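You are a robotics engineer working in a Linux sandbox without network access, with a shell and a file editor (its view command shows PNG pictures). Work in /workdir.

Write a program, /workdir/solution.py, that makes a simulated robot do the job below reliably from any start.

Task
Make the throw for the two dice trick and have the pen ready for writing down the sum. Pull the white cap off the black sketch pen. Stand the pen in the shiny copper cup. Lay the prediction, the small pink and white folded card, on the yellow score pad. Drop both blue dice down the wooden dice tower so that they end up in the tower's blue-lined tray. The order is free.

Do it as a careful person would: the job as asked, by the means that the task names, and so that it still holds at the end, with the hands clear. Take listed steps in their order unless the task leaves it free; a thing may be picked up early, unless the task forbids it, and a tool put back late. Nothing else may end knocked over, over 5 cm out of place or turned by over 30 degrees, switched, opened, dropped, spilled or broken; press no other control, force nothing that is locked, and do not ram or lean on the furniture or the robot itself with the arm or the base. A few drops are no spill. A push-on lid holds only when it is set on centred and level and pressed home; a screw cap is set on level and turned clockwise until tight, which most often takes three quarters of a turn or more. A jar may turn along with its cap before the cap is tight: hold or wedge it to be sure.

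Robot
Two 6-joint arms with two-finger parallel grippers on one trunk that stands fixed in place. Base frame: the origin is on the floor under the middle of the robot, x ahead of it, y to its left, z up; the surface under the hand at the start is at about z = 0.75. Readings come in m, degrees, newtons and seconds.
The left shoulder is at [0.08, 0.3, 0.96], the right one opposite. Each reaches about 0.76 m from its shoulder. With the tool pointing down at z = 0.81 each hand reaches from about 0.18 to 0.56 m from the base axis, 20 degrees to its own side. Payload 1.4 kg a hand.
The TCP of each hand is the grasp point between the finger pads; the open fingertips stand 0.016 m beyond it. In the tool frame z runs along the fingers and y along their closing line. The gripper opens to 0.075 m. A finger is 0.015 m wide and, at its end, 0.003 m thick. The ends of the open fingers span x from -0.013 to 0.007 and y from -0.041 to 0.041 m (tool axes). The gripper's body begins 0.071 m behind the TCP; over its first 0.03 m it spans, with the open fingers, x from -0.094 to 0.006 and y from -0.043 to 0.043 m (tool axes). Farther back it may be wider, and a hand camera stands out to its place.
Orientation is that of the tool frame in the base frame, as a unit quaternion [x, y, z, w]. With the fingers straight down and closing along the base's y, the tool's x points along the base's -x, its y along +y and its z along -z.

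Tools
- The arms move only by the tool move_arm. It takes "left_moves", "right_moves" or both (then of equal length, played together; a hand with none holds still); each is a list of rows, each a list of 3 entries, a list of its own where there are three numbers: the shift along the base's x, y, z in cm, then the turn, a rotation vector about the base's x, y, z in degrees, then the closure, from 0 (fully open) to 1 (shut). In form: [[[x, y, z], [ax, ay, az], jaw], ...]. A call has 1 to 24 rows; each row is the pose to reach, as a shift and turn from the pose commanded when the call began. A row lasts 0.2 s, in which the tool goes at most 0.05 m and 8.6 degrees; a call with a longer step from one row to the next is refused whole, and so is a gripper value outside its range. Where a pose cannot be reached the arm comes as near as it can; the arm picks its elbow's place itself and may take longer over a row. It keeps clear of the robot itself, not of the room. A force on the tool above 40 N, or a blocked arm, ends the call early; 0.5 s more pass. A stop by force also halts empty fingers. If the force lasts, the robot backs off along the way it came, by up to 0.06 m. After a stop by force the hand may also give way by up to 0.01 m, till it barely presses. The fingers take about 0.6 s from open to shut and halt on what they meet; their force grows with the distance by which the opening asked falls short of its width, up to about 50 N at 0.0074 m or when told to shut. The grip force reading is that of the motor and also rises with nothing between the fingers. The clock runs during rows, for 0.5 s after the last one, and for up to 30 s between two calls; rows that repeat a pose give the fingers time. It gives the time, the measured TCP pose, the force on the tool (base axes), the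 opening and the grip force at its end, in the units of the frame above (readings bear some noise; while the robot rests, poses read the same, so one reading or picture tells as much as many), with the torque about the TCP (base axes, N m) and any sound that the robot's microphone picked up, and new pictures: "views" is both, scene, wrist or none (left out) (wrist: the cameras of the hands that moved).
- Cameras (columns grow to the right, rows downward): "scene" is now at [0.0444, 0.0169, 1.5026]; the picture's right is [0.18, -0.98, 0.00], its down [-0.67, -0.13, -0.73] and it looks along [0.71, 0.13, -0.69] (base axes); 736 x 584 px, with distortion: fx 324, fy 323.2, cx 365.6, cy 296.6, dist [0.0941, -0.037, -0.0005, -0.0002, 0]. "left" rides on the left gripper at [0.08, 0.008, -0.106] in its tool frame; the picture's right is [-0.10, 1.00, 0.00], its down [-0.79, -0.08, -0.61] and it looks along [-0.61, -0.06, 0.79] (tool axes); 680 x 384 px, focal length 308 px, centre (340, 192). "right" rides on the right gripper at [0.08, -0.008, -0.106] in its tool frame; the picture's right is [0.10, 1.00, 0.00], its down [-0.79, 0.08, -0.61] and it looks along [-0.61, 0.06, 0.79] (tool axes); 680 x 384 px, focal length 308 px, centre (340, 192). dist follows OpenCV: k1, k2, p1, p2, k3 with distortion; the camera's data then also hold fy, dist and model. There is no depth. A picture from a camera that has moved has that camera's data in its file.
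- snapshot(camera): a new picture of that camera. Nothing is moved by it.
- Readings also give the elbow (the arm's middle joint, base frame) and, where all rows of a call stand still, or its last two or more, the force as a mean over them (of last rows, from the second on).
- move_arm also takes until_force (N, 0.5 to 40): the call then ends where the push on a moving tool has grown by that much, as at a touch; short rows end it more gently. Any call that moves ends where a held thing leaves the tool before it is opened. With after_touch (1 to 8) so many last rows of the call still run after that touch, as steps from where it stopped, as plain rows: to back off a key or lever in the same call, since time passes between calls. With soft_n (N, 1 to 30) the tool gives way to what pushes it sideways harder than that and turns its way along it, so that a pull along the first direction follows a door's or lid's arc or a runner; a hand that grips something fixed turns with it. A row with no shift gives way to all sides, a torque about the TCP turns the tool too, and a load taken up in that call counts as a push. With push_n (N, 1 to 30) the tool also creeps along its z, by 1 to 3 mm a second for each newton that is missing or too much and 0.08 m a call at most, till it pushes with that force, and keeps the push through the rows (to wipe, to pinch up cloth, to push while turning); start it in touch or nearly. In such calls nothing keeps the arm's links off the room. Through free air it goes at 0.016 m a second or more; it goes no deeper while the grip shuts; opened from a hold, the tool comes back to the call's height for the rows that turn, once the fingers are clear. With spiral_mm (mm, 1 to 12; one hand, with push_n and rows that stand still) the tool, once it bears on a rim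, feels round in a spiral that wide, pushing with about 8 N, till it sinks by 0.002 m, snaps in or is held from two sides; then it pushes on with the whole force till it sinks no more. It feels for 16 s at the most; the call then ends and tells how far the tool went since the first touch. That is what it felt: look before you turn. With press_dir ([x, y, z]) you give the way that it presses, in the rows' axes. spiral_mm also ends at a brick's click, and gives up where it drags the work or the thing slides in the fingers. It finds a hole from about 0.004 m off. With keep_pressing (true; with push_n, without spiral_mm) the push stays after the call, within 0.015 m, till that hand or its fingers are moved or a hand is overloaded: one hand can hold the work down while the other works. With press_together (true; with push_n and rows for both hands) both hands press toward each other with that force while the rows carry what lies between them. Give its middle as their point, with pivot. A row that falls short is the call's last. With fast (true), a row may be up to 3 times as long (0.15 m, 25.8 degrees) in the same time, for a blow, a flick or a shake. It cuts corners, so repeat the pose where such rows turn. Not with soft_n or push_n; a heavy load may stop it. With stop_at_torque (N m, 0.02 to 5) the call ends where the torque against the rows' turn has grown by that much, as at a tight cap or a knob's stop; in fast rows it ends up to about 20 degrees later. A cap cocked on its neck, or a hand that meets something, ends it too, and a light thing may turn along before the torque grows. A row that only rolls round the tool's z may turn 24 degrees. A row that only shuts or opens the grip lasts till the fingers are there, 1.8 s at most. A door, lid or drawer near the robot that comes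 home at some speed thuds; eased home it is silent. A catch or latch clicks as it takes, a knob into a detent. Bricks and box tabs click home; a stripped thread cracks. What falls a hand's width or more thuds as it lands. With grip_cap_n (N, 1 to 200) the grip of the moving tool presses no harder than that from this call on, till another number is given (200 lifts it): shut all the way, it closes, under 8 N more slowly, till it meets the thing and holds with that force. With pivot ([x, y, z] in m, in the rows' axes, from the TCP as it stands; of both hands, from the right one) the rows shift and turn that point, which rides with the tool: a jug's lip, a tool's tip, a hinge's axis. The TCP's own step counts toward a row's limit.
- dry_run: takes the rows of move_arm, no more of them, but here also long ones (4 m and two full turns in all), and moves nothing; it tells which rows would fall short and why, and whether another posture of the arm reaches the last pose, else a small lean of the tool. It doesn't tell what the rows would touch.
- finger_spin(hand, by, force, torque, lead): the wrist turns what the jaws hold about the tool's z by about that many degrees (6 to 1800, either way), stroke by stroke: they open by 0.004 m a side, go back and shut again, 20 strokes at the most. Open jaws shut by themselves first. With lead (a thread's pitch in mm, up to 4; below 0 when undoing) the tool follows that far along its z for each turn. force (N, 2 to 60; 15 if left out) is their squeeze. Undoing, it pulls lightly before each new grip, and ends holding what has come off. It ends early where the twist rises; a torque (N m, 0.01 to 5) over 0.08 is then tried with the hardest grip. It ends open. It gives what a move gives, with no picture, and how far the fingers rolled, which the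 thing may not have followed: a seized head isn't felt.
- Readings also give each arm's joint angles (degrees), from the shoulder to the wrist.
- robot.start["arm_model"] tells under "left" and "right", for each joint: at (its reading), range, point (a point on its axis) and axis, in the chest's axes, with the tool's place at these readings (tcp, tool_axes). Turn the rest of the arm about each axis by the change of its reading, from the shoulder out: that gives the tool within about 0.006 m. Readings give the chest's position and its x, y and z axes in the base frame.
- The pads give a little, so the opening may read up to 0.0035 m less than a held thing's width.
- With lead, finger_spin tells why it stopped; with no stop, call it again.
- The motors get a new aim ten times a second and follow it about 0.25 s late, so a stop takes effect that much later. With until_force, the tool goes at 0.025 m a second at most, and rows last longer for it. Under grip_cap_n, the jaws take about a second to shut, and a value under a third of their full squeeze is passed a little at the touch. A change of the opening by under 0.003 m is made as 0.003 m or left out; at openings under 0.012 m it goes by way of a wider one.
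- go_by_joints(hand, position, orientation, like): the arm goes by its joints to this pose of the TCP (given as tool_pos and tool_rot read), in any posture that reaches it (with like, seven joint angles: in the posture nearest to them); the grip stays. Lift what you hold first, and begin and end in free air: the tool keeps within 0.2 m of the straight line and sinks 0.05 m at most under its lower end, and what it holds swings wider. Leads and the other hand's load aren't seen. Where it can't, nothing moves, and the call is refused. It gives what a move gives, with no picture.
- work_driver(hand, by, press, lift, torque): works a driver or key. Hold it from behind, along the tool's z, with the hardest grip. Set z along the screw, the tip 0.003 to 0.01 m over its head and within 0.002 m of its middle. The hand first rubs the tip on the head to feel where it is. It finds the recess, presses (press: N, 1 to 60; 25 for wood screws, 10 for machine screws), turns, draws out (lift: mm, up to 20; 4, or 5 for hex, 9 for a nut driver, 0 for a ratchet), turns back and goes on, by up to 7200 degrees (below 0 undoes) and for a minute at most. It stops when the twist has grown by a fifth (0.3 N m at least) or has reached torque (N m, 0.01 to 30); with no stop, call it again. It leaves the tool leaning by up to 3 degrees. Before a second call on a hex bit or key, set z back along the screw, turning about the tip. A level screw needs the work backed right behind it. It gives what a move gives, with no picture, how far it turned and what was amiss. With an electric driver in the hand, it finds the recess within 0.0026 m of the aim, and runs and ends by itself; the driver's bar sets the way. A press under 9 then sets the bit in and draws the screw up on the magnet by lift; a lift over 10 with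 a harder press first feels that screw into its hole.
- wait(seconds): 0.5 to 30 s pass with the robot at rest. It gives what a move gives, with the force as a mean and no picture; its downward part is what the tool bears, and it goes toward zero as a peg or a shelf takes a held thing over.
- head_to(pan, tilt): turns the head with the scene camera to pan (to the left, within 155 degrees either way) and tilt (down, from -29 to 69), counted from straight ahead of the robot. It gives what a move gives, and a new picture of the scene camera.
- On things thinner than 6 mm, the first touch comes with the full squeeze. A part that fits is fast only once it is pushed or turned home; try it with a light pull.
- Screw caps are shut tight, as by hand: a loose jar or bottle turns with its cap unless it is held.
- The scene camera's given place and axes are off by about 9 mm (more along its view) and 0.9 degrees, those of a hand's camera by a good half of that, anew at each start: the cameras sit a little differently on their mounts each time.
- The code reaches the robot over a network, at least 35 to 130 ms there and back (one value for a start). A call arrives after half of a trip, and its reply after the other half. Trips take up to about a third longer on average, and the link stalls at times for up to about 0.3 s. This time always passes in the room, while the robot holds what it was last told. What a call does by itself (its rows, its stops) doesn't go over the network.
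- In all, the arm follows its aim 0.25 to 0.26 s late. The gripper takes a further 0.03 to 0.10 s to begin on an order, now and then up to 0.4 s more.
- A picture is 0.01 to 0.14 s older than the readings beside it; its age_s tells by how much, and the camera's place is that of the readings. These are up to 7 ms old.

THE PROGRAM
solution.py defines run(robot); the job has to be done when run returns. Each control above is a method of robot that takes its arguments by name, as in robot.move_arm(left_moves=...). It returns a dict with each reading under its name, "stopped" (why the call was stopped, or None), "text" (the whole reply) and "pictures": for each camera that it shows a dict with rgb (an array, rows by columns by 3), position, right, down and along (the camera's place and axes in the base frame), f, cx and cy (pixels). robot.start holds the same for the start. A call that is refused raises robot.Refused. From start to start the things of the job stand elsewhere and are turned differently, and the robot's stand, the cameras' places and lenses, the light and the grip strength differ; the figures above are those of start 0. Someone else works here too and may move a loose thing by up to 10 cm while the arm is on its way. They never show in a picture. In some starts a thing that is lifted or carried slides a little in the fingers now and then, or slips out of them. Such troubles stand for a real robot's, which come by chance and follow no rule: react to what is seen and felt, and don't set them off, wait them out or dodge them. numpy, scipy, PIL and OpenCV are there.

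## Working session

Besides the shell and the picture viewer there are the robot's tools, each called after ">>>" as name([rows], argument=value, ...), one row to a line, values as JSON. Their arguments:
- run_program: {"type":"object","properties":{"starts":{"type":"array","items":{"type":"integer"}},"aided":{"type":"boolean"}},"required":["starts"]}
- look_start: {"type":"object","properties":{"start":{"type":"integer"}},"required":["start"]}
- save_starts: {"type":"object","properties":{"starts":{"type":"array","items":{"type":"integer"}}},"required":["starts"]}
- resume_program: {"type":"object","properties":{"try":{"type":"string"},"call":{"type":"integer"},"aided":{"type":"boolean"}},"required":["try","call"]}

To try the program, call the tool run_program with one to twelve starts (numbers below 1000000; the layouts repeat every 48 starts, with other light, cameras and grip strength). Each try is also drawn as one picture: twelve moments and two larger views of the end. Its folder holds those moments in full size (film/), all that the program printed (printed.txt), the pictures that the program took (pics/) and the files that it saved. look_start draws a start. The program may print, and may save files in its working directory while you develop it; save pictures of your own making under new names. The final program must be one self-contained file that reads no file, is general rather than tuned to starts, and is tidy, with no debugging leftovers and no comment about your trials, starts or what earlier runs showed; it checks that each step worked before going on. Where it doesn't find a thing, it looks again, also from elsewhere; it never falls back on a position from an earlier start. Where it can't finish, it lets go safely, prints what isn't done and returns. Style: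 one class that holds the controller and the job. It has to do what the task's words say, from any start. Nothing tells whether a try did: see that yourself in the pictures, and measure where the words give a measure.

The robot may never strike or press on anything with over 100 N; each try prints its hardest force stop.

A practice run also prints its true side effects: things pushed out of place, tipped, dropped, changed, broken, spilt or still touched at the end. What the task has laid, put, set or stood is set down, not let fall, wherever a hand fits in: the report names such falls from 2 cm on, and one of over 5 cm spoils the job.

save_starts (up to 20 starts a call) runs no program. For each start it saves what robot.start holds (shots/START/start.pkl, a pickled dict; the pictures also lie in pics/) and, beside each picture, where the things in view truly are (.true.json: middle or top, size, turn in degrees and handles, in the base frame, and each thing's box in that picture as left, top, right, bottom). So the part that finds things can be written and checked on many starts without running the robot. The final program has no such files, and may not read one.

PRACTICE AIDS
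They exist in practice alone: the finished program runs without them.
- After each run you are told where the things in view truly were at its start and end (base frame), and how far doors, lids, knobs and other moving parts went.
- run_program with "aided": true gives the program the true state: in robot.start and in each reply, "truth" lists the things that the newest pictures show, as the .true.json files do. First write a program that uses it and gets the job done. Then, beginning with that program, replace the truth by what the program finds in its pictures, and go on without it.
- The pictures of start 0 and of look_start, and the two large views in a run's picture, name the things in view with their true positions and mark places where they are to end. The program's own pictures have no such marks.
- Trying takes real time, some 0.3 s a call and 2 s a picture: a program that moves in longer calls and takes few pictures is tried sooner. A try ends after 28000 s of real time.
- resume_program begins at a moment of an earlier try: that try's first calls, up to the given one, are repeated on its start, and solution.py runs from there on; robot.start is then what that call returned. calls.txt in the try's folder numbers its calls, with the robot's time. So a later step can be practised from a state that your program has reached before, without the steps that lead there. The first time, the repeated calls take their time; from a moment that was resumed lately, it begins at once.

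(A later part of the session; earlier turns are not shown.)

```bash
cd /workdir; cat src/g_skills.py src/z_run.py
```

```text
    # ------------------------------------------------------------------------ picking and placing

    def plan_pick(self, name, place, grasps, onward, hands=HANDS):
        """The hand and grasp that take a thing most easily and suit what follows, or None."""
        options, without, spare = [], self.touching(name, place), -min(0.002 * self.setbacks, MARGIN)
        for hand in hands:
            clearance = self.clearance_test(hand, opening_for(name), NO_LOAD, without, low=True, spare=spare)
            options += [(cost + self.random.uniform(0, 0.4 * self.setbacks) +
                         hardship(hand, chain(place, grasp), clearance, HOVER), hand, grasp) for cost, grasp in grasps]
        lowest, plan = np.inf, None
        for cost, hand, grasp in sorted(options, key=first):
            if cost < lowest and (total := cost + onward(hand, grasp)[0]) < lowest:
                lowest, plan = total, (hand, grasp)
        return plan

    def inspect(self, name):
        """Takes a close look at a thing and returns the views; the hand's alone decides where the two disagree."""
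        point, turns = middle_of(name, self.places[name]), range(0, kind_of(name).period, 90)
        for hand in sorted(HANDS, key=lambda hand: range_from(hand, point)):
            if self.go_to_see(hand, point):
                views = self.glance(hand, name)
                if not (self.locate(name, views, turns) or self.locate(name, views[:1], turns)):
                    self.doubt(name)
                return views
        return []

    def confirm(self, target, point, view, test):
        """Tells whether a test holds for the head's view or, failing that, for a close look at a point of a target."""
        if target not in self.places:
            return False
        if test(view):
            return True
        point = placed(self.places[target], point)
        hand = nearer_hand(point)
        if not self.go_to_see(hand, point):
            return False
        view = self.look(hand)
        self.locate(target, [view])
        return test(view)

    def close_on(self, hand, name, pose):
        """Comes down the last bit onto a pose, shuts the fingers and checks what they hold."""
        self.glide(hand, pose, 0.25)
        least, most = HELD_WIDTHS[name.split()[-1]]
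        if not least <= self.grip(hand, 0.0) <= most:
            self.grip(hand, opening_for(name))
            self.glide(hand, raised(pose, HOVER))
            raise RuntimeError(f"the {hand} hand missed the {name}")

    def pick_up(self, name, grasps, hand, grasp):
        """Takes a thing by a planned grasp, or by one close to it that suits what the hand sees from above."""
        planned = chain(self.places[name], grasp)
        self.grip(hand, opening_for(name))
        self.travel(hand, raised(planned, HOVER))
        self.watch(hand, name)
        place = self.places[name]
        poses = [(cost, chain(place, other)) for cost, other in grasps if abs(other[1][2, 2] - grasp[1][2, 2]) < 0.01]
        options = [(cost + turn / 15, pose) for cost, pose in poses
                   if (turn := length(turn_between(planned[1], pose[1]))) < 25 and length(pose[0] - planned[0]) < 0.025]
        clearance = self.clearance_test(hand, without=self.touching(name, place), low=True, spare=-MARGIN)
        pose = self.easiest(hand, options, clearance, 0.03)[1]
        if pose is None:
            raise RuntimeError(f"the {name} has been moved")
        self.glide(hand, raised(pose, 0.04))
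        self.glide(hand, raised(pose, 0.015), settle=True)
        if not self.has_stayed(hand, name):
            raise RuntimeError(f"the {name} has been moved")
        self.close_on(hand, name, pose)
        self.held[hand] = name, chain(undo(self.places.pop(name)), pose)
        self.glide(hand, raised(pose, HOVER))

    def check_hold(self, hand):
        """The name of what a hand holds; raises where it has slipped out."""
        if not self.holds(hand):
            raise RuntimeError(f"the {self.held[hand][0]} has slipped out of the {hand} hand")
        return self.held[hand][0]

    def plan_put(self, hand, name, grasp, places, without=()):
        """Of (cost, place) options for a held thing, the easiest: its cost and the pose of the TCP."""
        clearance = self.clearance_test(hand, opening_for(name), load_spheres(name, grasp), [name, *without], low=True,
                                        partner=HANDS[hand == "left"] in self.held)
        return self.easiest(hand, [(cost, chain(place, grasp)) for cost, place in places], clearance)

    def release(self, hand, pose, rise=HOVER, opening=None):
        """Lowers the held thing till the TCP has a pose, lets go of it and backs off upward."""
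        self.glide(hand, pose, 0.25)
        name = self.check_hold(hand)
        self.places[name] = self.in_hand(hand)
        del self.held[hand]
        self.grip(hand, opening or opening_for(name))
        self.glide(hand, raised(pose, rise))

    def free_places(self, name, near, headings):
        """Costs and places on the bare table for a thing, the nearer to a point the cheaper."""
        size = np.ptp(np.vstack(kind_of(name).body), axis=0).max() / 2
        spots = map_points(np.argwhere((self.room > size + 0.025)[::12, ::12]) * 12)
        spots = sorted(spots, key=lambda spot: length(spot[:2] - near[:2]))[:60]
        return [(12 * length(spot[:2] - near[:2]) + ramp(self.room[map_cells(spot)][0], size + 0.07, size),
                 lying(spot - rot_z(heading) @ kind_of(name).mark.mean(axis=0), heading))
                for spot in spots for heading in headings]

    def set_down(self, hand, places):
        """Sets the held thing down at the easiest of (cost, place) options, as low as the hand can get."""
        poses = (self.plan_put(hand, *self.held[hand], [(cost, raised(place, rise)) for cost, place in places])[1]
                 for rise in (0.001, 0.004, 0.01, 0.018))
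        pose = next((pose for pose in poses if pose is not None), None)
        if pose is None:
            raise RuntimeError(f"the {hand} hand finds no room for the {self.held[hand][0]}")
        self.travel(hand, raised(pose, HOVER))
        self.look(hand)
        self.glide(hand, raised(pose, 0.015), settle=True)
        self.release(hand, pose)

    def shift(self, name, grasps, headings, is_handy):
        """Moves a thing to a free place from where the job can be done with it."""
        places = []
        for cost, place in sorted(self.free_places(name, np.array([0.4, 0.0]), headings), key=first)[:150]:
            if len(places) < 12 and is_handy(place):
                places.append((cost, place))
        plan = self.plan_pick(name, self.places[name], grasps,
                              lambda hand, grasp: self.plan_put(hand, name, grasp, places))
        if plan is not None:
            self.pick_up(name, grasps, *plan)
            self.set_down(plan[0], places)
        return plan is not None

    def bring_to(self, hand, target, plan, rise=HOVER):
        """Carries the held thing over a target, which a look from there confirms; returns the pose to release it."""
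        for _ in range(4):
            pose, before = plan()[1], middle_of(target, self.places[target])
            if pose is None:
                break
            self.travel(hand, raised(pose, rise))
            self.watch(hand, target)
            moved = middle_of(target, self.places[target]) - before
            if length(moved) < 0.015:
                pose = pose[0] + moved, pose[1]
                self.glide(hand, raised(pose, rise), settle=True)
                self.glide(hand, raised(pose, 0.012), settle=True)
                if self.has_stayed(hand, target):
                    return pose
                self.glide(hand, raised(pose, rise))
                raise RuntimeError(f"the {target} has moved")
        raise RuntimeError(f"the {hand} hand can't get to the {target}")

    # ------------------------------------------------------------------------ the dice

    def plan_drop(self, hand):
        """The die is let go as near over the top baffle's end as the hand gets, so that it comes out slowly."""
        options = []
        for fall, swing, tilt in product((0.036, 0.043, 0.055, 0.07), range(-40, 41, 10), range(20, 91, 5)):
            point = placed(self.places["tower"], BAFFLE_END + fall * UP)
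            axes = tool_axes(bearing_from(hand, point) + swing, tilt)
            options.append((250 * (fall - 0.036) + abs(swing) / 40 + abs(tilt - 40) / 40, (point - axes @ PINCH, axes)))
        return self.easiest(hand, options, self.clearance_test(hand, DROP_OPENING, NO_LOAD, spare=0.003))

    def plan_rake(self, hand, name, stroke):
        top = placed(self.places[name], DIE * UP)
        clearance = self.clearance_test(hand, 0.0, without=[name], low=True)
        options = []
        for swing, tilt, roll in product(range(-50, 51, 10), range(47, 75, 3), (90, -90)):
            heading = bearing_from(hand, top) + swing
            axes = tool_axes(heading, tilt, roll)
            pose = top + rot_z(heading) @ RAKE_TIP - axes @ FINGERTIP.mean(axis=0), axes
            cost = tilt / 30 + abs(swing) / 20 + hardship(hand, drawn_back(pose, stroke), clearance, 0.04)
            options.append((cost, pose))
        return self.easiest(hand, options, clearance, 0.03)

    def rake(self, name):
        """Draws a die that is out of reach nearer, with the shut fingers on its top."""
        top = placed(self.places[name], DIE * UP)
        plans = [(cost - 50 * stroke, pose, hand, stroke) for hand, stroke in product(HANDS, STROKES)
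                 for cost, pose in [self.plan_rake(hand, name, stroke)]]
        _, pose, hand, stroke = min(plans, key=first)
        if pose is None:
            raise RuntimeError(f"no hand reaches the {name}")
        self.grip(hand, 0.0)
        self.travel(hand, raised(pose, 0.03))
        self.watch(hand, name)
        moved = placed(self.places[name], DIE * UP) - top
        if length(moved) > 0.015:
            raise RuntimeError(f"the {name} has been moved")
        start = pose[0] + moved, pose[1]
        end = drawn_back(start, stroke)
        self.glide(hand, raised(start, 0.018), settle=True)
        for station in (start, end, raised(end, 0.04)):
            self.glide(hand, station, 0.25)

    def throw_die(self):
        self.need("tower")
        if not any(name in self.places for name in DICE):
            self.need(DICE[0])
        name = min((name for name in DICE if name in self.places), key=lambda name: self.places[name][0][0])
        self.inspect(name)
        drops = {hand: self.plan_drop(hand) for hand in HANDS}

        def plan(place):
            return self.plan_pick(name, place, DIE_GRASPS, lambda hand, _: drops[hand])

        if (found := plan(self.places[name])) is None:
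            if not self.shift(name, DIE_GRASPS, range(0, 360, 30), plan):
                self.rake(name)
            return
        hand = found[0]
        self.pick_up(name, DIE_GRASPS, *found)
        self.release(hand, self.bring_to(hand, "tower", lambda: self.plan_drop(hand)), opening=DROP_OPENING)
        del self.places[name]
        self.delivered["tower"] += 1

    def count_dice(self, view):
        """How many dice a view shows in the tray."""
        tray = paint(np.zeros_like(view["valid"]), view, [placed(self.places["tower"], LINING)], 1, 6)
        view = {**view, "valid": view["valid"] * tray * (colour(view, "blue") > 0.5)}
        for count in range(len(DICE)):
            quality, place = max(find("throw", [view], self.work_area, 2), key=first, default=(0, None))
            if quality < KINDS["throw"].least:
                return count
            paint(view["valid"], view, body_of("throw", place), 0, 3)
        return len(DICE)

    def dice_are_thrown(self, view):
        return (self.delivered["tower"] >= len(DICE) and not any(name in self.places for name in DICE) and
                self.confirm("tower", LINING.mean(axis=0), view, lambda view: self.count_dice(view) == len(DICE)))

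    # ------------------------------------------------------------------------ the card

    def plan_laying(self, hand, grasp):
        pad = self.places["pad"][0]
        inward = rot_z(bearing_from(hand, pad))[:, 0]
        level = TABLE + PAD_HEIGHT + 0.002
        places = [(80 * short, lying(pad - short * inward, heading, level))
                  for short in (0.0, 0.01, 0.02) for heading in range(0, 360, 15)]
        return self.plan_put(hand, "card", grasp, places, ["pad"])

    def lay_card(self):
        self.need("pad", "card")
        self.inspect("card")

        def plan(place):
            return self.plan_pick("card", place, CARD_GRASPS, self.plan_laying)

        if (found := plan(self.places["card"])) is None:
            if not self.shift("card", CARD_GRASPS, range(0, 360, 45), plan):
                raise RuntimeError("no hand can take the card")
            return
        hand = found[0]
        self.pick_up("card", CARD_GRASPS, *found)
        self.release(hand, self.bring_to(hand, "pad", lambda: self.plan_laying(hand, self.held[hand][1])))
        self.delivered["pad"] += 1

    def share_covered(self, view):
        """The share of the pad's middle that doesn't have the yellow of its paper."""
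        middle = placed(self.places["pad"], block(np.array(PAD_HALF) - 0.014, PAD_HEIGHT, PAD_HEIGHT))
        middle = paint(np.zeros_like(view["valid"]), view, [middle], 1) * view["valid"] > 0
        if middle.sum() < 100:
            return 0.0
        yellow, light = (view["warm"] - view["red"])[middle], view["light"][middle]
        return float(((yellow < np.median(yellow) - 0.1) | ((yellow < 0.1) & (light < 0.88 * np.median(light)))).mean())

    def card_is_laid(self, view):
        return (self.delivered["pad"] > 0 and
                self.confirm("pad", PAD_HEIGHT * UP, view, lambda view: self.share_covered(view) > 0.08))

    # ------------------------------------------------------------------------ the pen

    def plan_meeting(self, name, grasp):
        """Where the right hand best holds the pen out to the left one: the cost and the pose of its TCP."""
        clearance = self.clearance_test("left", opening_for(name), NO_LOAD, [name])
        pulled = CAP_GRASP[0] + [PULLS[0], 0, 0], CAP_GRASP[1]
        options = []
        for x, y, height, heading in product((0.33, 0.37, 0.41), (-0.08, -0.03), (0.05, 0.085, 0.12), (90, 70, 110)):
            place = lying((x, y), heading, TABLE + height)
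            cost = 20 * height + abs(heading - 90) / 40 + 10 * abs(x - 0.37)
            cost += ramp(self.room[map_cells(place[0])][0], 0.08, 0)
            cost += sum(hardship("left", chain(place, other), clearance, 0.04) for other in (pulled, TIP_GRASP))
            options.append((cost, chain(place, grasp)))
        clearance = self.clearance_test("right", 0.01, load_spheres(name, grasp), [name])
        return self.easiest("right", options, clearance, 0.04)

    def take_from_right(self, name, grasp):
        """The left hand grips a part of the pen that the right one holds out."""
        self.grip("left", opening_for(name))
        self.travel("left", raised(chain(self.in_hand("right"), grasp), 0.04))
        self.look("left")
        pose = chain(self.in_hand("right"), grasp)
        self.glide("left", raised(pose, 0.015), settle=True)
        self.close_on("left", name, pose)
        return pose

    def pull_cap(self, home):
        """The left hand pulls the cap off the pen in the right one and sets it down near a point."""
        position, axes = self.take_from_right("cap", CAP_GRASP)
        along = self.in_hand("right")[1][:, 0]

        def are_apart():
            return (self.pose("left")[0] - chain(self.in_hand("right"), CAP_GRASP)[0]) @ along > CAP_LENGTH + 0.01

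        self.capped = False
        self.held = {"left": ("cap", chain(undo(CAP_SEAT), CAP_GRASP)), "right": ("barrel", self.held["right"][1])}
        for pull in PULLS:
            if all(map(self.holds, HANDS)) and not are_apart():
                with suppress(RuntimeError):
                    self.glide("left", (position + pull * along, axes), 0.2)
        if not self.holds("right"):
            self.held["left"] = "pen", CAP_GRASP
        elif not are_apart():
            del self.held["left"]
        if not (all(map(self.holds, HANDS)) and are_apart()):
            raise RuntimeError("the cap hasn't come off in the hand")
        self.set_down("left", self.free_places("cap", home, range(0, 360, 20)))

    def find_pen(self):
        """Takes a close look at the pen, sees whether it wears its cap and returns its name."""
        name = "pen" if self.capped else "barrel"
        self.need("cup", name)
        views = self.inspect(name)
        if views and not self.capped:
            place = self.places[name]
            place = fit_place("pen", views, middle_of(name, place), heading_of(place[1][:, 0]) + np.array([0, 180]))[1]
            if likeness("cap", chain(place, CAP_SEAT), views) > 0.4:
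                self.capped, name = True, "pen"
                self.places = {other: self.places[other] for other in self.places if other not in ("barrel", "cap")}
                self.note(name, place)
        return name

    def plan_standing(self, grasp):
        floor = placed(self.places["cup"], (CUP_FLOOR + 0.008) * UP)
        options = [(abs(lean) / 10, chain((floor - CAP_RADIUS * axes[:, 2], axes), grasp))
                   for heading, lean in product(range(0, 360, 20), (0, 8, -8))
                   for axes in [rot_z(heading) @ rot_y(lean - 90)]]
        return self.easiest("left", options, self.clearance_test("left", 0.02, NO_LOAD), CUP_HEIGHT + 0.015)

    def stand_pen(self):
        name = self.find_pen()
        home = placed(self.places[name], CAP_ON.mean(axis=0))

        def plan(place):
            return self.plan_pick(name, place, BUTT_GRASPS, lambda *_: (0.0, None), ["right"])

        if (found := plan(self.places[name])) is None:
            if not self.shift(name, PEN_GRASPS, (90, 60), plan):
                raise RuntimeError("no hand can take the pen")
            return
        self.pick_up(name, BUTT_GRASPS, *found)
        pose = self.plan_meeting(*self.held["right"])[1]
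        if pose is None:
            raise RuntimeError("the hands have no room to meet")
        self.travel("right", pose)
        self.look("right")
        if self.capped:
            self.pull_cap(home)
        self.take_from_right("barrel", TIP_GRASP)
        self.held = {"left": ("barrel", TIP_GRASP)}
        self.grip("right", opening_for("barrel"))
        position, axes = self.pose("right")
        self.glide("right", (position - 0.07 * self.in_hand("left")[1][:, 0] + 0.04 * UP, axes))
        rise = CUP_HEIGHT + 0.015
        self.release("left", self.bring_to("left", "cup", lambda: self.plan_standing(TIP_GRASP), rise), rise)
        del self.places["barrel"]
        self.delivered["cup"] += 1

    def standing_likeness(self, view):
        """How well a line, greyer than the copper or darker than the table, fits a pen that stands in the cup."""
        cup = self.places["cup"]
        rim = project(view, placed(cup, ring(CUP_RIM, CUP_HEIGHT))).astype(np.int32)
        valid = cv2.polylines(view["valid"].copy(), [rim], True, 0, 8)
        weights = np.dstack([valid, paint(0.5 * valid, view, body_of("cup", cup), 0, 3)])
        image = np.dstack([view["red"], np.log(view["light"])])

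        def fit(heading, out, lean):
            along = (rot_z(heading) @ rot_y(lean))[:, 2]
            at_rim = placed(cup, CUP_HEIGHT * UP) + out * rot_z(heading)[:, 0]
            across = np.cross(along, at_rim - view["at"]) / length(at_rim - view["at"])
            if length(across) < 0.4:
                return 0.0
            line = at_rim + np.outer(np.linspace(-0.05, 0.035, 24), along)
            aside = 2.2 * PEN_RADIUS * across / length(across)
            middle, *sides = (sample(image, project(view, points)) for points in (line, line + aside, line - aside))
            depth = (np.minimum(*sides) - middle) * sample(weights, project(view, line))
            return float(ramp(depth.max(axis=1), 0.1, 0.25).mean())

        stances = [(0.002, 0), (0.006, 0), (0.012, 0)] + [(CUP_RIM - PEN_RADIUS, lean) for lean in (14, 24, 34)]
        rough = sorted(product(range(0, 360, 6), stances), key=lambda option: -fit(option[0], *option[1]))
        return max(climb(lambda stance: fit(*stance), (heading, *stance), (3, 0.002, 3), 2)[0]
                   for heading, stance in rough[:3])

    def pen_is_stood(self, view):
        return (self.delivered["cup"] > 0 and
                self.confirm("cup", CUP_HEIGHT * UP, view, lambda view: self.standing_likeness(view) > 0.5))

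    # ------------------------------------------------------------------------ the job

    def clear_up(self):
        """Frees the hands from wherever a step was broken off, and sets down what they hold."""
        self.reading = self.robot.wait(seconds=1.0)
        self.held = {hand: held for hand, held in self.held.items() if self.holds(hand)}
        for hand in HANDS:
            if hand not in self.held and self.closure[hand] > 0.9:
                self.grip(hand, 0.04)
            pose = self.pose(hand)
            if pose[0][2] < TABLE + HOVER + 0.02 and solve(hand, *raised(pose, 0.04)) is not None:
                self.glide(hand, raised(pose, 0.04))
            self.anchor(hand)
        for hand, (name, _) in list(self.held.items()):
            self.set_down(hand, self.free_places(name, np.array([0.42, 0.05 * SIDE[hand]]), range(0, 360, 30)))

    def attempt(self, action):
        """Tells whether an action ran to its end; where it didn't, says why."""
        try:
            action()
        except Exception as trouble:
            print("Setback:", trouble)
            self.setbacks += 1
            return False
        return True

    def recover(self):
        if not any(self.attempt(self.clear_up) for _ in range(3)):
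            for hand in list(self.held):
                del self.held[hand]
                self.grip(hand, FULL_OPENING)

    def advance(self):
        """Checks the parts of the job in turn and works on the first open one that isn't given up."""
        view = self.survey()
        for part, (is_done, step) in self.parts.items():
            self.part, self.setbacks = part, self.past_setbacks[part]
            self.done[part] = is_done(view)
            if not self.done[part] and self.setbacks < MOST_SETBACKS:
                return step()
        self.part = None

    def run(self):
        if not self.attempt(self.prepare):
            self.recover()
        for _ in range(MOST_STEPS):
            if not self.attempt(self.advance):
                self.recover()
            elif self.part is None:
                break
            self.past_setbacks[self.part] = self.setbacks
        for hand in HANDS:
            self.attempt(lambda: self.park(hand))
        for part in self.parts:
            print("Done:" if self.done.get(part) else "NOT done:", part)


def run(robot):
    DiceTrick(robot).run()
```

```bash
cd /workdir; cat src/e_core.py src/f_motion.py
```

```text
class DiceTrick:
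    """Controls the robot and does the job."""

    def __init__(self, robot):
        self.robot = robot
        self.reading = robot.start
        self.random = np.random.default_rng(0)
        self.errors = np.zeros(len(ERROR_SIZE))
        self.certainty = np.diag(1 / ERROR_SIZE)
        self.play = {hand: np.zeros(6) for hand in HANDS}
        self.aim = {hand: self.read_joints(hand) for hand in HANDS}
        self.closure = {hand: 0.0 for hand in HANDS}
        self.given_mount = {hand: self.read_mount(hand) for hand in HANDS}
        self.given_head = self.backdrop = self.table = None
        self.table_top = self.work_area = self.within_reach = self.room = self.clutter = None
        self.places, self.held = {}, {}
        self.doubts = []
        self.capped = True
        self.delivered = Counter()
        self.parts = {"both dice down the tower, into its tray": (self.dice_are_thrown, self.throw_die),
                      "the card on the pad": (self.card_is_laid, self.lay_card),
                      "the cap off the pen and the pen in the cup": (self.pen_is_stood, self.stand_pen)}
        self.part, self.done = None, {}
        self.setbacks, self.past_setbacks = 0, Counter()

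    # ------------------------------------------------------------------------ calibration

    def read_joints(self, hand):
        return np.delete(np.array(self.reading[hand + "_joint angles"], float), 2)

    def read_mount(self, hand):
        picture = self.reading["pictures"][hand]
        axes = Rotation.from_quat(self.reading[hand + "_tool_rot"]).as_matrix()
        return ((np.array(picture["position"]) - self.reading[hand + "_tool_pos"]) @ axes,
                np.array([picture["right"], picture["down"], picture["along"]]) @ axes)

    def opening(self, hand):
        return self.reading[hand + "_width"]

    def holds(self, hand):
        return self.opening(hand) > 0.002

    def offsets(self, hand, joints):
        return joint_errors(self.errors[ERROR_PART[hand]], gravity_torques(hand, joints)) + self.play[hand]

    def joints(self, hand):
        read = self.read_joints(hand)
        return read + self.offsets(hand, read)

    def pose(self, hand):
        return forward(hand, self.joints(hand))

    def mount(self, hand):
        """Place and axes of a hand's camera in the tool frame."""
        errors, (at, axes) = self.errors[ERROR_PART[hand]], self.given_mount[hand]
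        return at + errors[15:] @ axes, axes @ rot_vector(errors[12:15]).T

    def camera(self, name):
        """Place and axes of a camera in the base frame."""
        if name == "scene":
            errors, (at, axes) = self.errors[ERROR_PART[name]], self.given_head
            return {"at": at + errors[3:] @ axes, "axes": axes @ rot_vector(errors[:3]).T}
        (position, tool), (at, axes) = self.pose(name), self.mount(name)
        return {"at": position + tool @ at, "axes": axes @ tool.T}

    def refine(self, hand, misfit):
        """Fits the errors, and the present play of one arm, to a measurement and to all earlier ones.

        Returns the square root of the errors' information matrix with the measurement in it.
        """
        before, sizes = self.errors.copy(), np.r_[JOINT_PLAY, ERROR_SIZE]

        def residuals(values):
            self.play[hand], self.errors = np.split(values * sizes, [6])
            play = np.sign(values[:6]) * np.sqrt(4 * np.log1p(values[:6] ** 2 / 4))
            return np.r_[play, self.certainty @ (self.errors - before), misfit()]

        fit = least_squares(residuals, np.r_[np.zeros(6), before] / sizes, method="lm", xtol=1e-4, ftol=1e-4)
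        residuals(fit.x)
        return np.linalg.qr(fit.jac / sizes, mode="r")[6:, 6:]

    def calibrate_mount(self, hand, views):
        """Measures the camera's place on the hand from pictures of the open fingers."""
        given, axes = self.given_mount[hand][0], self.mount(hand)[1]
        shift, quality = camera_shift(views, (given, axes))
        if quality > 0.45:
            seen, noise = axes @ (given + shift), [0.0004, 0.0004, 0.0015]
            self.certainty = self.refine(hand, lambda: (self.mount(hand)[1] @ self.mount(hand)[0] - seen) / noise)

    def register(self, hand, view):
        """Refines the calibration by laying a hand's picture of the table over the head's."""
        before = self.errors.copy()
        for reach, tolerance in ((32, 4.0), (6, 1.2)):
            view.update(self.camera(hand))
            self.backdrop.update(self.camera("scene"))
            matches = match_patches(table_pattern(view, 0.42), table_pattern(self.backdrop), reach)
            seen, known = agreeing_matches(*matches, tolerance)
            self.errors = before
            if not len(seen):
                continue
            lines = {hand: (seen - view["at"]) @ view["axes"].T,
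                     "scene": (known - self.backdrop["at"]) @ self.backdrop["axes"].T}
            noise = np.sqrt(len(seen) / 10) * (0.0007 + 0.004 * np.linalg.norm(seen - view["at"], axis=1))[:, None]

            def misfit():
                ends = [onto_level(camera["at"], lines[name] @ camera["axes"], TABLE)
                        for name in lines for camera in [self.camera(name)]]
                return ((ends[0] - ends[1])[:, :2] / noise).ravel()

            certainty = self.refine(hand, misfit)
        if len(seen) and length(np.r_[self.certainty @ (self.errors - before), self.play[hand] / JOINT_PLAY]) < 7:
            self.certainty = certainty
        else:
            self.errors, self.play[hand] = before, np.zeros(6)
        view.update(self.camera(hand))

    def prepare(self):
        """Clears the head's sight of the table and calibrates the cameras and arms against one another."""
        for hand in HANDS:
            self.drive(hand, [solve(hand, np.array([0.27, 0.3 * SIDE[hand], 0.93]), tool_axes(0)), PARKED])
        self.reading = self.robot.head_to(pan=0, tilt=55)
        self.backdrop = make_view(self.reading["pictures"]["scene"], 2)
        self.given_head = self.backdrop["at"], self.backdrop["axes"]
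        self.table = table_points(self.backdrop)
        parked, self.reading = self.reading, self.robot.start
        views = {hand: [self.hand_view(hand)] for hand in HANDS}
        self.reading = parked
        self.survey()
        for hand in HANDS:
            for point in ((0.45, 0.0), (0.65, 0.12 * SIDE[hand])):
                if self.go_to_see(hand, lying(point, 0)[0]):
                    views[hand].append(self.look(hand))
            self.calibrate_mount(hand, views[hand])
        self.backdrop.update(self.camera("scene"))
        self.table = table_points(self.backdrop)

    # ------------------------------------------------------------------------ seeing

    def mask_robot(self, view, own=None):
        """Leaves only that part of a view valid which shows the table, or things in front of it."""
        view["valid"] = paint(np.zeros_like(view["valid"]), view, [self.table], 1)
        for hand in HANDS:
            fingers = [placed(self.pose(hand), solid) for solid in finger_solids(self.opening(hand))]
            paint(view["valid"], view, fingers + ([] if hand == own else arm_solids(hand, self.joints(hand))), 0, 5)
        return view

    def hand_view(self, hand, calibrate=True):
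        """The latest picture of a hand's camera, with its true pose."""
        view = self.mask_robot({**make_view(self.reading["pictures"][hand]), **self.camera(hand)}, hand)
        if calibrate:
            self.register(hand, view)
        return self.mask_robot(view, hand)

    def look(self, hand, calibrate=True):
        self.send(hand, [self.aim[hand]] * 2, views="wrist")
        return self.hand_view(hand, calibrate)

    def look_ahead(self):
        picture = self.robot.snapshot(camera="scene")["pictures"]["scene"]
        return self.mask_robot({**make_view(picture, 2), **self.camera("scene")})

    def in_hand(self, hand):
        return chain(self.pose(hand), undo(self.held[hand][1]))

    def without_others(self, name, views):
        """The views with every other known thing blanked out; the pad only where it could be mistaken for this one."""
        things = {**self.places, **{held[0]: self.in_hand(hand) for hand, held in self.held.items()}}
        spared = (name, "pad") if kind_of(name).shade in ("blue", "pale", "copper", "wood") else (name,)
        solids = [solid for other, place in things.items() if other not in spared for solid in body_of(other, place)]
        return [{**view, "valid": paint(view["valid"].copy(), view, solids, 0, 5)} for view in views]

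    def note(self, name, place):
        """Keeps a thing's place; what the head saw there is no unknown clutter."""
        self.places[name] = place
        self.backdrop.update(self.camera("scene"))
        shadow = paint(np.zeros_like(self.backdrop["valid"]), self.backdrop, body_of(name, place), 1, 16)
        self.clutter &= to_map(self.backdrop, shadow) == 0

    def locate(self, name, views, turns=(0,)):
        """Finds a thing in views, near its last place and `turns` from it if it has one; tells whether it did."""
        views, last = self.without_others(name, views), self.places.get(name)
        region = self.table_top if name in DICE else self.work_area if name in TARGETS else self.within_reach
        if last is None:
            fits = find(name, views, region, 4)
        else:
            middle = middle_of(name, last)
            nearby = find(name, views, region & (map_range(middle) < 0.15), 2)
            fits = [(quality - 0.1, place) for quality, place in nearby]
            fits.append(fit_place(name, views, middle, heading_of(last[1][:, 0]) + np.array(turns)))
        fits = [(quality - 0.08 * sum(kind is kind_of(name) and length(point - middle_of(name, place)) < 0.03
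                                      for kind, point in self.doubts), place) for quality, place in fits]
        quality, place = max(fits, key=first, default=(0, None))
        if quality <= kind_of(name).least:
            return False
        if self.is_on_pad(name, place):
            place = fit_place(name, views, middle_of(name, place), [heading_of(place[1][:, 0])], TABLE + PAD_HEIGHT)[1]
        if last is not None and len(turns) == 1 and kind_of(name).shade == "thin":
            place = without_slide(name, place, last)
        self.note(name, place)
        return True

    def is_on_pad(self, name, place):
        if name in ("tower", "pad") or "pad" not in self.places:
            return False
        return bool((np.abs(placed(undo(self.places["pad"]), middle_of(name, place))[:2]) < PAD.max(axis=0)[:2]).all())

    def touching(self, name, place):
        """What the hand may come close to when it takes a thing."""
        return [name, "pad"] if self.is_on_pad(name, place) else [name]

    def survey(self):
        """Finds all things afresh with the arms out of the way; what the head can't see keeps its place."""
        for hand in HANDS:
            self.park(hand)
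        view, known, self.places = self.look_ahead(), self.places, {}
        bare, seen = to_map(view, bare_table(view)) > 0.5, to_map(view, view["valid"]) > 0.5
        taken = cv2.morphologyEx(np.uint8(seen & ~bare), cv2.MORPH_OPEN, np.ones((3, 3))) > 0
        self.room = map_distance(taken | ~seen)
        self.table_top = map_distance(~seen) > 0.012
        self.work_area = (map_distance(~seen) > 0.02) & (map_range(np.array([0.35, 0.0])) < 0.57)
        self.within_reach = self.work_area & (np.minimum(*(map_range(arm_base(hand)) for hand in HANDS)) < 0.72)
        self.clutter = cv2.morphologyEx(cv2.morphologyEx(np.uint8(taken), cv2.MORPH_CLOSE, np.ones((9, 9))),
                                        cv2.MORPH_OPEN, np.ones((7, 7))) > 0
        for name in (*TARGETS, *DICE, *(["pen"] if self.capped else ["barrel", "cap"]), "card"):
            if not self.locate(name, [view]) and name in known:
                is_double = name in DICE and any(length(known[name][0] - at) < 0.03 for at, _ in self.places.values())
                if not is_double and share_seen(name, known[name], self.without_others(name, [view])) < 0.6:
                    self.note(name, known[name])
        return view

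    def go_to_see(self, hand, point):
        """Brings a hand's camera to where it has a clear sight of a point, if there is such a place."""
        solids = [solid for solid in self.obstacles() if solid_distance(solid, point[None])[0] > 0]
        options = []
        for swing, tilt, distance in product(range(-75, 76, 25), (-15, 0, 15, 30), (0.26, 0.32, 0.4)):
            heading = bearing_from(hand, point) + swing
            axes = tool_axes(heading, tilt)
            camera = point - distance * axes @ SIGHT
            position = camera - axes @ self.mount(hand)[0]
            hidden = any(solid_distance(solid, np.linspace(point, camera, 12)[1:]).min() < 0.012 for solid in solids)
            if position[2] > TABLE + CUP_HEIGHT + 0.03:
                glare = max(np.sin(np.radians(heading)), 0) * (tilt + 25) / 30
                options.append((8 * distance + abs(tilt) / 30 + abs(swing) / 90 + glare + 3 * hidden, (position, axes)))
        pose = self.easiest(hand, options, self.clearance_test(hand, spare=0.02), 0.0)[1]
        if pose is not None:
            self.travel(hand, pose)
        return pose is not None

    def is_faint(self, name, views, sharpness, least):
        """Tells whether a thing's place is well in sight and yet doesn't look like it."""
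        place, views = self.places[name], self.without_others(name, views)
        return share_seen(name, place, views) > 0.5 and likeness(name, place, views, sharpness) < least

    def glance(self, hand, name, calibrate=True):
        """Looks at a thing with a hand and the head, and renews the place of any other that has been moved."""
        views = [self.look(hand, calibrate), self.look_ahead()]
        for other in list(self.places):
            if other != name and self.is_faint(other, views, sharpness=2, least=0.3):
                self.locate(other, views)
        return views

    def watch(self, hand, name, calibrate=True):
        """Renews the place of a thing that a hand is going for; raises where it is plainly gone."""
        views = self.glance(hand, name, calibrate)
        if not self.locate(name, views) and self.is_faint(name, views, sharpness=0, least=0.18):
            self.doubt(name)

    def doubt(self, name):
        self.doubts.append((kind_of(name), middle_of(name, self.places.pop(name))))
        raise RuntimeError(f"the {name} is not where it was seen")

    def has_stayed(self, hand, name):
        """A last look from close by: tells whether a thing is still where the hand is going for it."""
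        before = self.places[name]
        self.watch(hand, name, calibrate=False)
        after = self.places[name]
        shift = length(middle_of(name, after) - middle_of(name, before))
        turn = abs(wrap(heading_of(after[1][:, 0]) - heading_of(before[1][:, 0]), 180))
        if shift > (0.02 if name == "tower" else 0.015) or (turn > 25 and name in ("card", "pen", "barrel")):
            return False
        self.places[name] = before
        return True

    def need(self, *names):
        """Searches with the hands' cameras for things that the head doesn't find."""
        for spot in [point for _, point in self.doubts[-1:]] + SEARCH_SPOTS:
            missing, hand = [name for name in names if name not in self.places], nearer_hand(spot)
            if not missing:
                return
            if self.go_to_see(hand, spot):
                view = self.look(hand)
                for name in missing:
                    self.locate(name, [view])
        for name in names:
            if name not in self.places:
                self.setbacks += MOST_SETBACKS // 2
                raise RuntimeError(f"the {name} is nowhere to be seen")

    # ------------------------------------------------------------------------ motion

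    def obstacles(self, without=()):
        solids = [solid for name, place in self.places.items() if name not in without for solid in bounds(name, place)]
        if "cup" in self.places and self.delivered["cup"] and "left" not in self.held:
            solids.append((placed(self.places["cup"], 0.1 * UP), np.eye(3), 0.02 * UP, 0.055))
        return solids

    def clearance_test(self, hand, opening=None, load=None, without=(), low=False, partner=False, spare=0.0):
        """A function of the joint angles that tells how far the arm and its load are from everything else.

        With `low` the fingertips and the load may touch the table; `spare` is taken off the distance.
        """
        if load is None:
            load = load_spheres(*self.held[hand]) if hand in self.held else NO_LOAD
        on_hand = np.vstack([hand_spheres(self.opening(hand) if opening is None else opening, self.mount(hand)), load])
        allowed = 0.03 * low * ((np.hypot(on_hand[:, 0], on_hand[:, 2]) < 0.016) | (on_hand[:, 3] < 0.0015))
        solids, clutter = self.obstacles(without) + TRUNK, map_distance(self.clutter)
        other = HANDS[hand == "left"]
        beside = arm_spheres(other, self.joints(other), hand_spheres(self.opening(other), self.mount(other)))

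        def clearance(joints):
            spheres = arm_spheres(hand, joints, on_hand)
            centres, heights = spheres[:, :3], spheres[:, 2] - TABLE
            gaps = [solid_distance(solid, centres) - MARGIN for solid in solids]
            gaps.append(np.hypot(clutter[map_cells(centres)], np.maximum(heights - CLUTTER_HEIGHT, 0)))
            gaps.append(heights + np.pad(allowed, (0, len(spheres) - len(allowed))))
            if partner:
                gaps.append((cdist(centres, beside[:, :3]) - beside[:, 3]).min(axis=1))
            return float((np.min(gaps, axis=0) - spheres[:, 3]).min()) - spare

        return clearance

    def easiest(self, hand, options, clearance, rise=HOVER):
        """Of (cost, pose) options, the one that the hand takes most easily from above, with its cost."""
        best = np.inf, None
        varied = [(cost + self.random.uniform(0, 0.4 * self.setbacks), pose) for cost, pose in options]
        for cost, pose in sorted(varied, key=first):
            if cost < best[0]:
                best = min(best, (cost + hardship(hand, pose, clearance, rise), pose), key=first)
        return best

    def route(self, hand, goal, growth):
        """Joint waypoints from here to a goal that keep clear of everything, or None.

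        Near its ends the route may be as tight as they are; from there the gap has to widen at a rate of `growth`.
        """
        start, clearance = self.joints(hand), self.clearance_test(hand, partner=True)
        ends = [(forward(hand, joints), clearance(joints)) for joints in (start, goal)]

        def is_free(joints):
            position = forward(hand, joints)[0]
            need = min(gap - 0.003 + growth * length(position - pose[0]) for pose, gap in ends)
            return clearance(joints) > min(need, 0.03)

        nodes = [start, goal]
        for ((position, axes), _), rise, back in product(ends, (0.04, 0.1), (0.0, 0.05, 0.12)):
            nodes.append(solve(hand, position + rise * UP - back * axes[:, 2], axes))
        for extra in (0, 40, 150):
            for _ in range(extra):
                bearing, out, height, tilt, roll = self.random.uniform([-80, 0.2, 0.9, 0, -90],
                                                                       [50, 0.55, 1.15, 80, 90])
                bearing *= -SIDE[hand]
                position = np.r_[(arm_base(hand) + out * rot_z(bearing)[:, 0])[:2], height]
                nodes.append(solve(hand, position, tool_axes(bearing, tilt, roll * (1 - tilt / 90))))
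            nodes = nodes[:2] + [joints for joints in nodes[2:] if joints is not None and is_free(joints)]
            costs, checked = cdist(nodes * JOINT_SWEEP, nodes * JOINT_SWEEP) + 0.02, set()
            while np.isfinite((search := dijkstra(costs, indices=1, return_predecessors=True))[0][0]):
                order = [0]
                while order[-1] != 1:
                    order.append(search[1][order[-1]])
                for i, j in zip(order, order[1:]):
                    if (i, j) not in checked:
                        steps = np.linspace(nodes[i], nodes[j], int(costs[i, j] / 0.012) + 2)[1:-1]
                        if not all(map(is_free, self.random.permutation(steps))):
                            costs[i, j] = costs[j, i] = 0
                            break
                        checked.add((i, j))
                else:
                    return [nodes[i] for i in order[1:]]
        return None

    def send(self, hand, aims, **options):
        """One call of the robot, with a row for each set of joint aims; returns why it ended early, if it did."""
        position, axes = forward(hand, self.aim[hand])
        rows = [[(100 * (to - position)).tolist(), turn_between(axes, turned).tolist(), self.closure[hand]]
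                for to, turned in (forward(hand, aim) for aim in aims)]
        self.reading = self.robot.move_arm(**{hand + "_moves": rows}, **options)
        stopped = self.reading["stopped"] or ("out of reach" if "out of reach" in self.reading["text"] else None)
        self.aim[hand] = self.read_joints(hand) if stopped else aims[-1]
        return stopped

    def anchor(self, hand):
        """Commands the pose that a hand is in: a call that ended early leaves the commanded pose in doubt."""
        joints, reading = self.read_joints(hand), self.reading
        with suppress(self.robot.Refused):
            self.reading = self.robot.go_by_joints(hand=hand, position=reading[hand + "_tool_pos"],
                                                   orientation=reading[hand + "_tool_rot"],
                                                   like=reading[hand + "_joint angles"])
            self.aim[hand] = joints

    def drive(self, hand, waypoints, pace=1.0, **options):
        """Follows true joint waypoints, with a lead against friction; returns why it was stopped, if it was."""
        path, aims, way = [self.read_joints(hand)], [self.aim[hand]], np.zeros(6)
        for joints in waypoints:
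            joints = joints - self.offsets(hand, joints)
            count = int(np.abs(joints - path[-1]).max() / 1.5) + 1
            moving = np.abs(joints - path[-1]) > 0.04
            way = np.where(moving, np.sign(joints - path[-1]), way)
            lead = np.where(moving, way * JOINT_FRICTION, aims[-1] - path[-1])
            path += list(np.linspace(path[-1], joints, count + 1)[1:])
            aims += [joints + lead for joints in path[-count:]]
        poses = [forward(hand, aim) for aim in aims]
        efforts = np.cumsum([0] + [max(length(b[0] - a[0]) / 0.04, length(turn_between(a[1], b[1])) / 7.5,
                                       np.abs(step).max() / 7.0, 1e-6) / pace
                                   for a, b, step in zip(poses, poses[1:], np.diff(aims, axis=0))])
        left = np.r_[0, 0.02, 0.1, 0.35, np.arange(0.9, efforts[-1])]
        stations = efforts[-1] - left[left < efforts[-1]][::-1]
        rows = np.stack([np.interp(stations, efforts, column) for column in np.transpose(aims)], axis=1)
        for part in np.array_split(rows, (len(rows) + 23) // 24):
            if stopped := self.send(hand, part, **options):
                return stopped
        return None

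    def follow(self, hand, waypoints, pace=1.0):
        if stopped := self.drive(hand, waypoints, pace):
            raise RuntimeError(f"the {hand} arm was stopped: {stopped}")

    def glide(self, hand, pose, pace=0.5, settle=False):
        """Moves the TCP straight to a pose; with `settle`, corrects what friction leaves of the way."""
        position, axes = self.pose(hand)
        turn = turn_between(axes, pose[1])
        shares = np.linspace(0, 1, int(length(pose[0] - position) / 0.015) + 2)[1:]
        waypoints = [inverse(hand, position + share * (pose[0] - position), rot_vector(share * turn) @ axes)
                     for share in shares]
        if any(joints is None for joints in waypoints):
            raise RuntimeError(f"the {hand} arm can't reach")
        self.follow(hand, waypoints, pace)
        for _ in range(2 * settle):
            if length(self.pose(hand)[0] - pose[0]) > 0.0018:
                self.follow(hand, waypoints[-1:], pace)

    def cross(self, hand, goal):
        """Goes to joint angles by a free route."""
        waypoints = self.route(hand, goal, 0.25) or self.route(hand, goal, 0.05)
        if waypoints is None:
            raise RuntimeError(f"the {hand} arm finds no free way")
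        self.play[hand] = np.zeros(6)
        self.follow(hand, waypoints)

    def park(self, hand):
        if np.abs(self.joints(hand) - PARKED).max() > 8:
            self.cross(hand, PARKED)

    def travel(self, hand, pose):
        """Goes to a pose of the TCP; the other arm makes room unless it holds something."""
        other = HANDS[hand == "left"]
        if other not in self.held:
            self.park(other)
        goal = solve(hand, *pose)
        if goal is None:
            raise RuntimeError(f"the {hand} arm can't reach")
        self.cross(hand, goal)

    def grip(self, hand, opening):
        """Opens or shuts the fingers and returns the opening that they reach."""
        self.closure[hand] = float(np.clip(1 - opening / FULL_OPENING, 0, 1))
        self.send(hand, [self.aim[hand]] * 2)
        return self.opening(hand)
```

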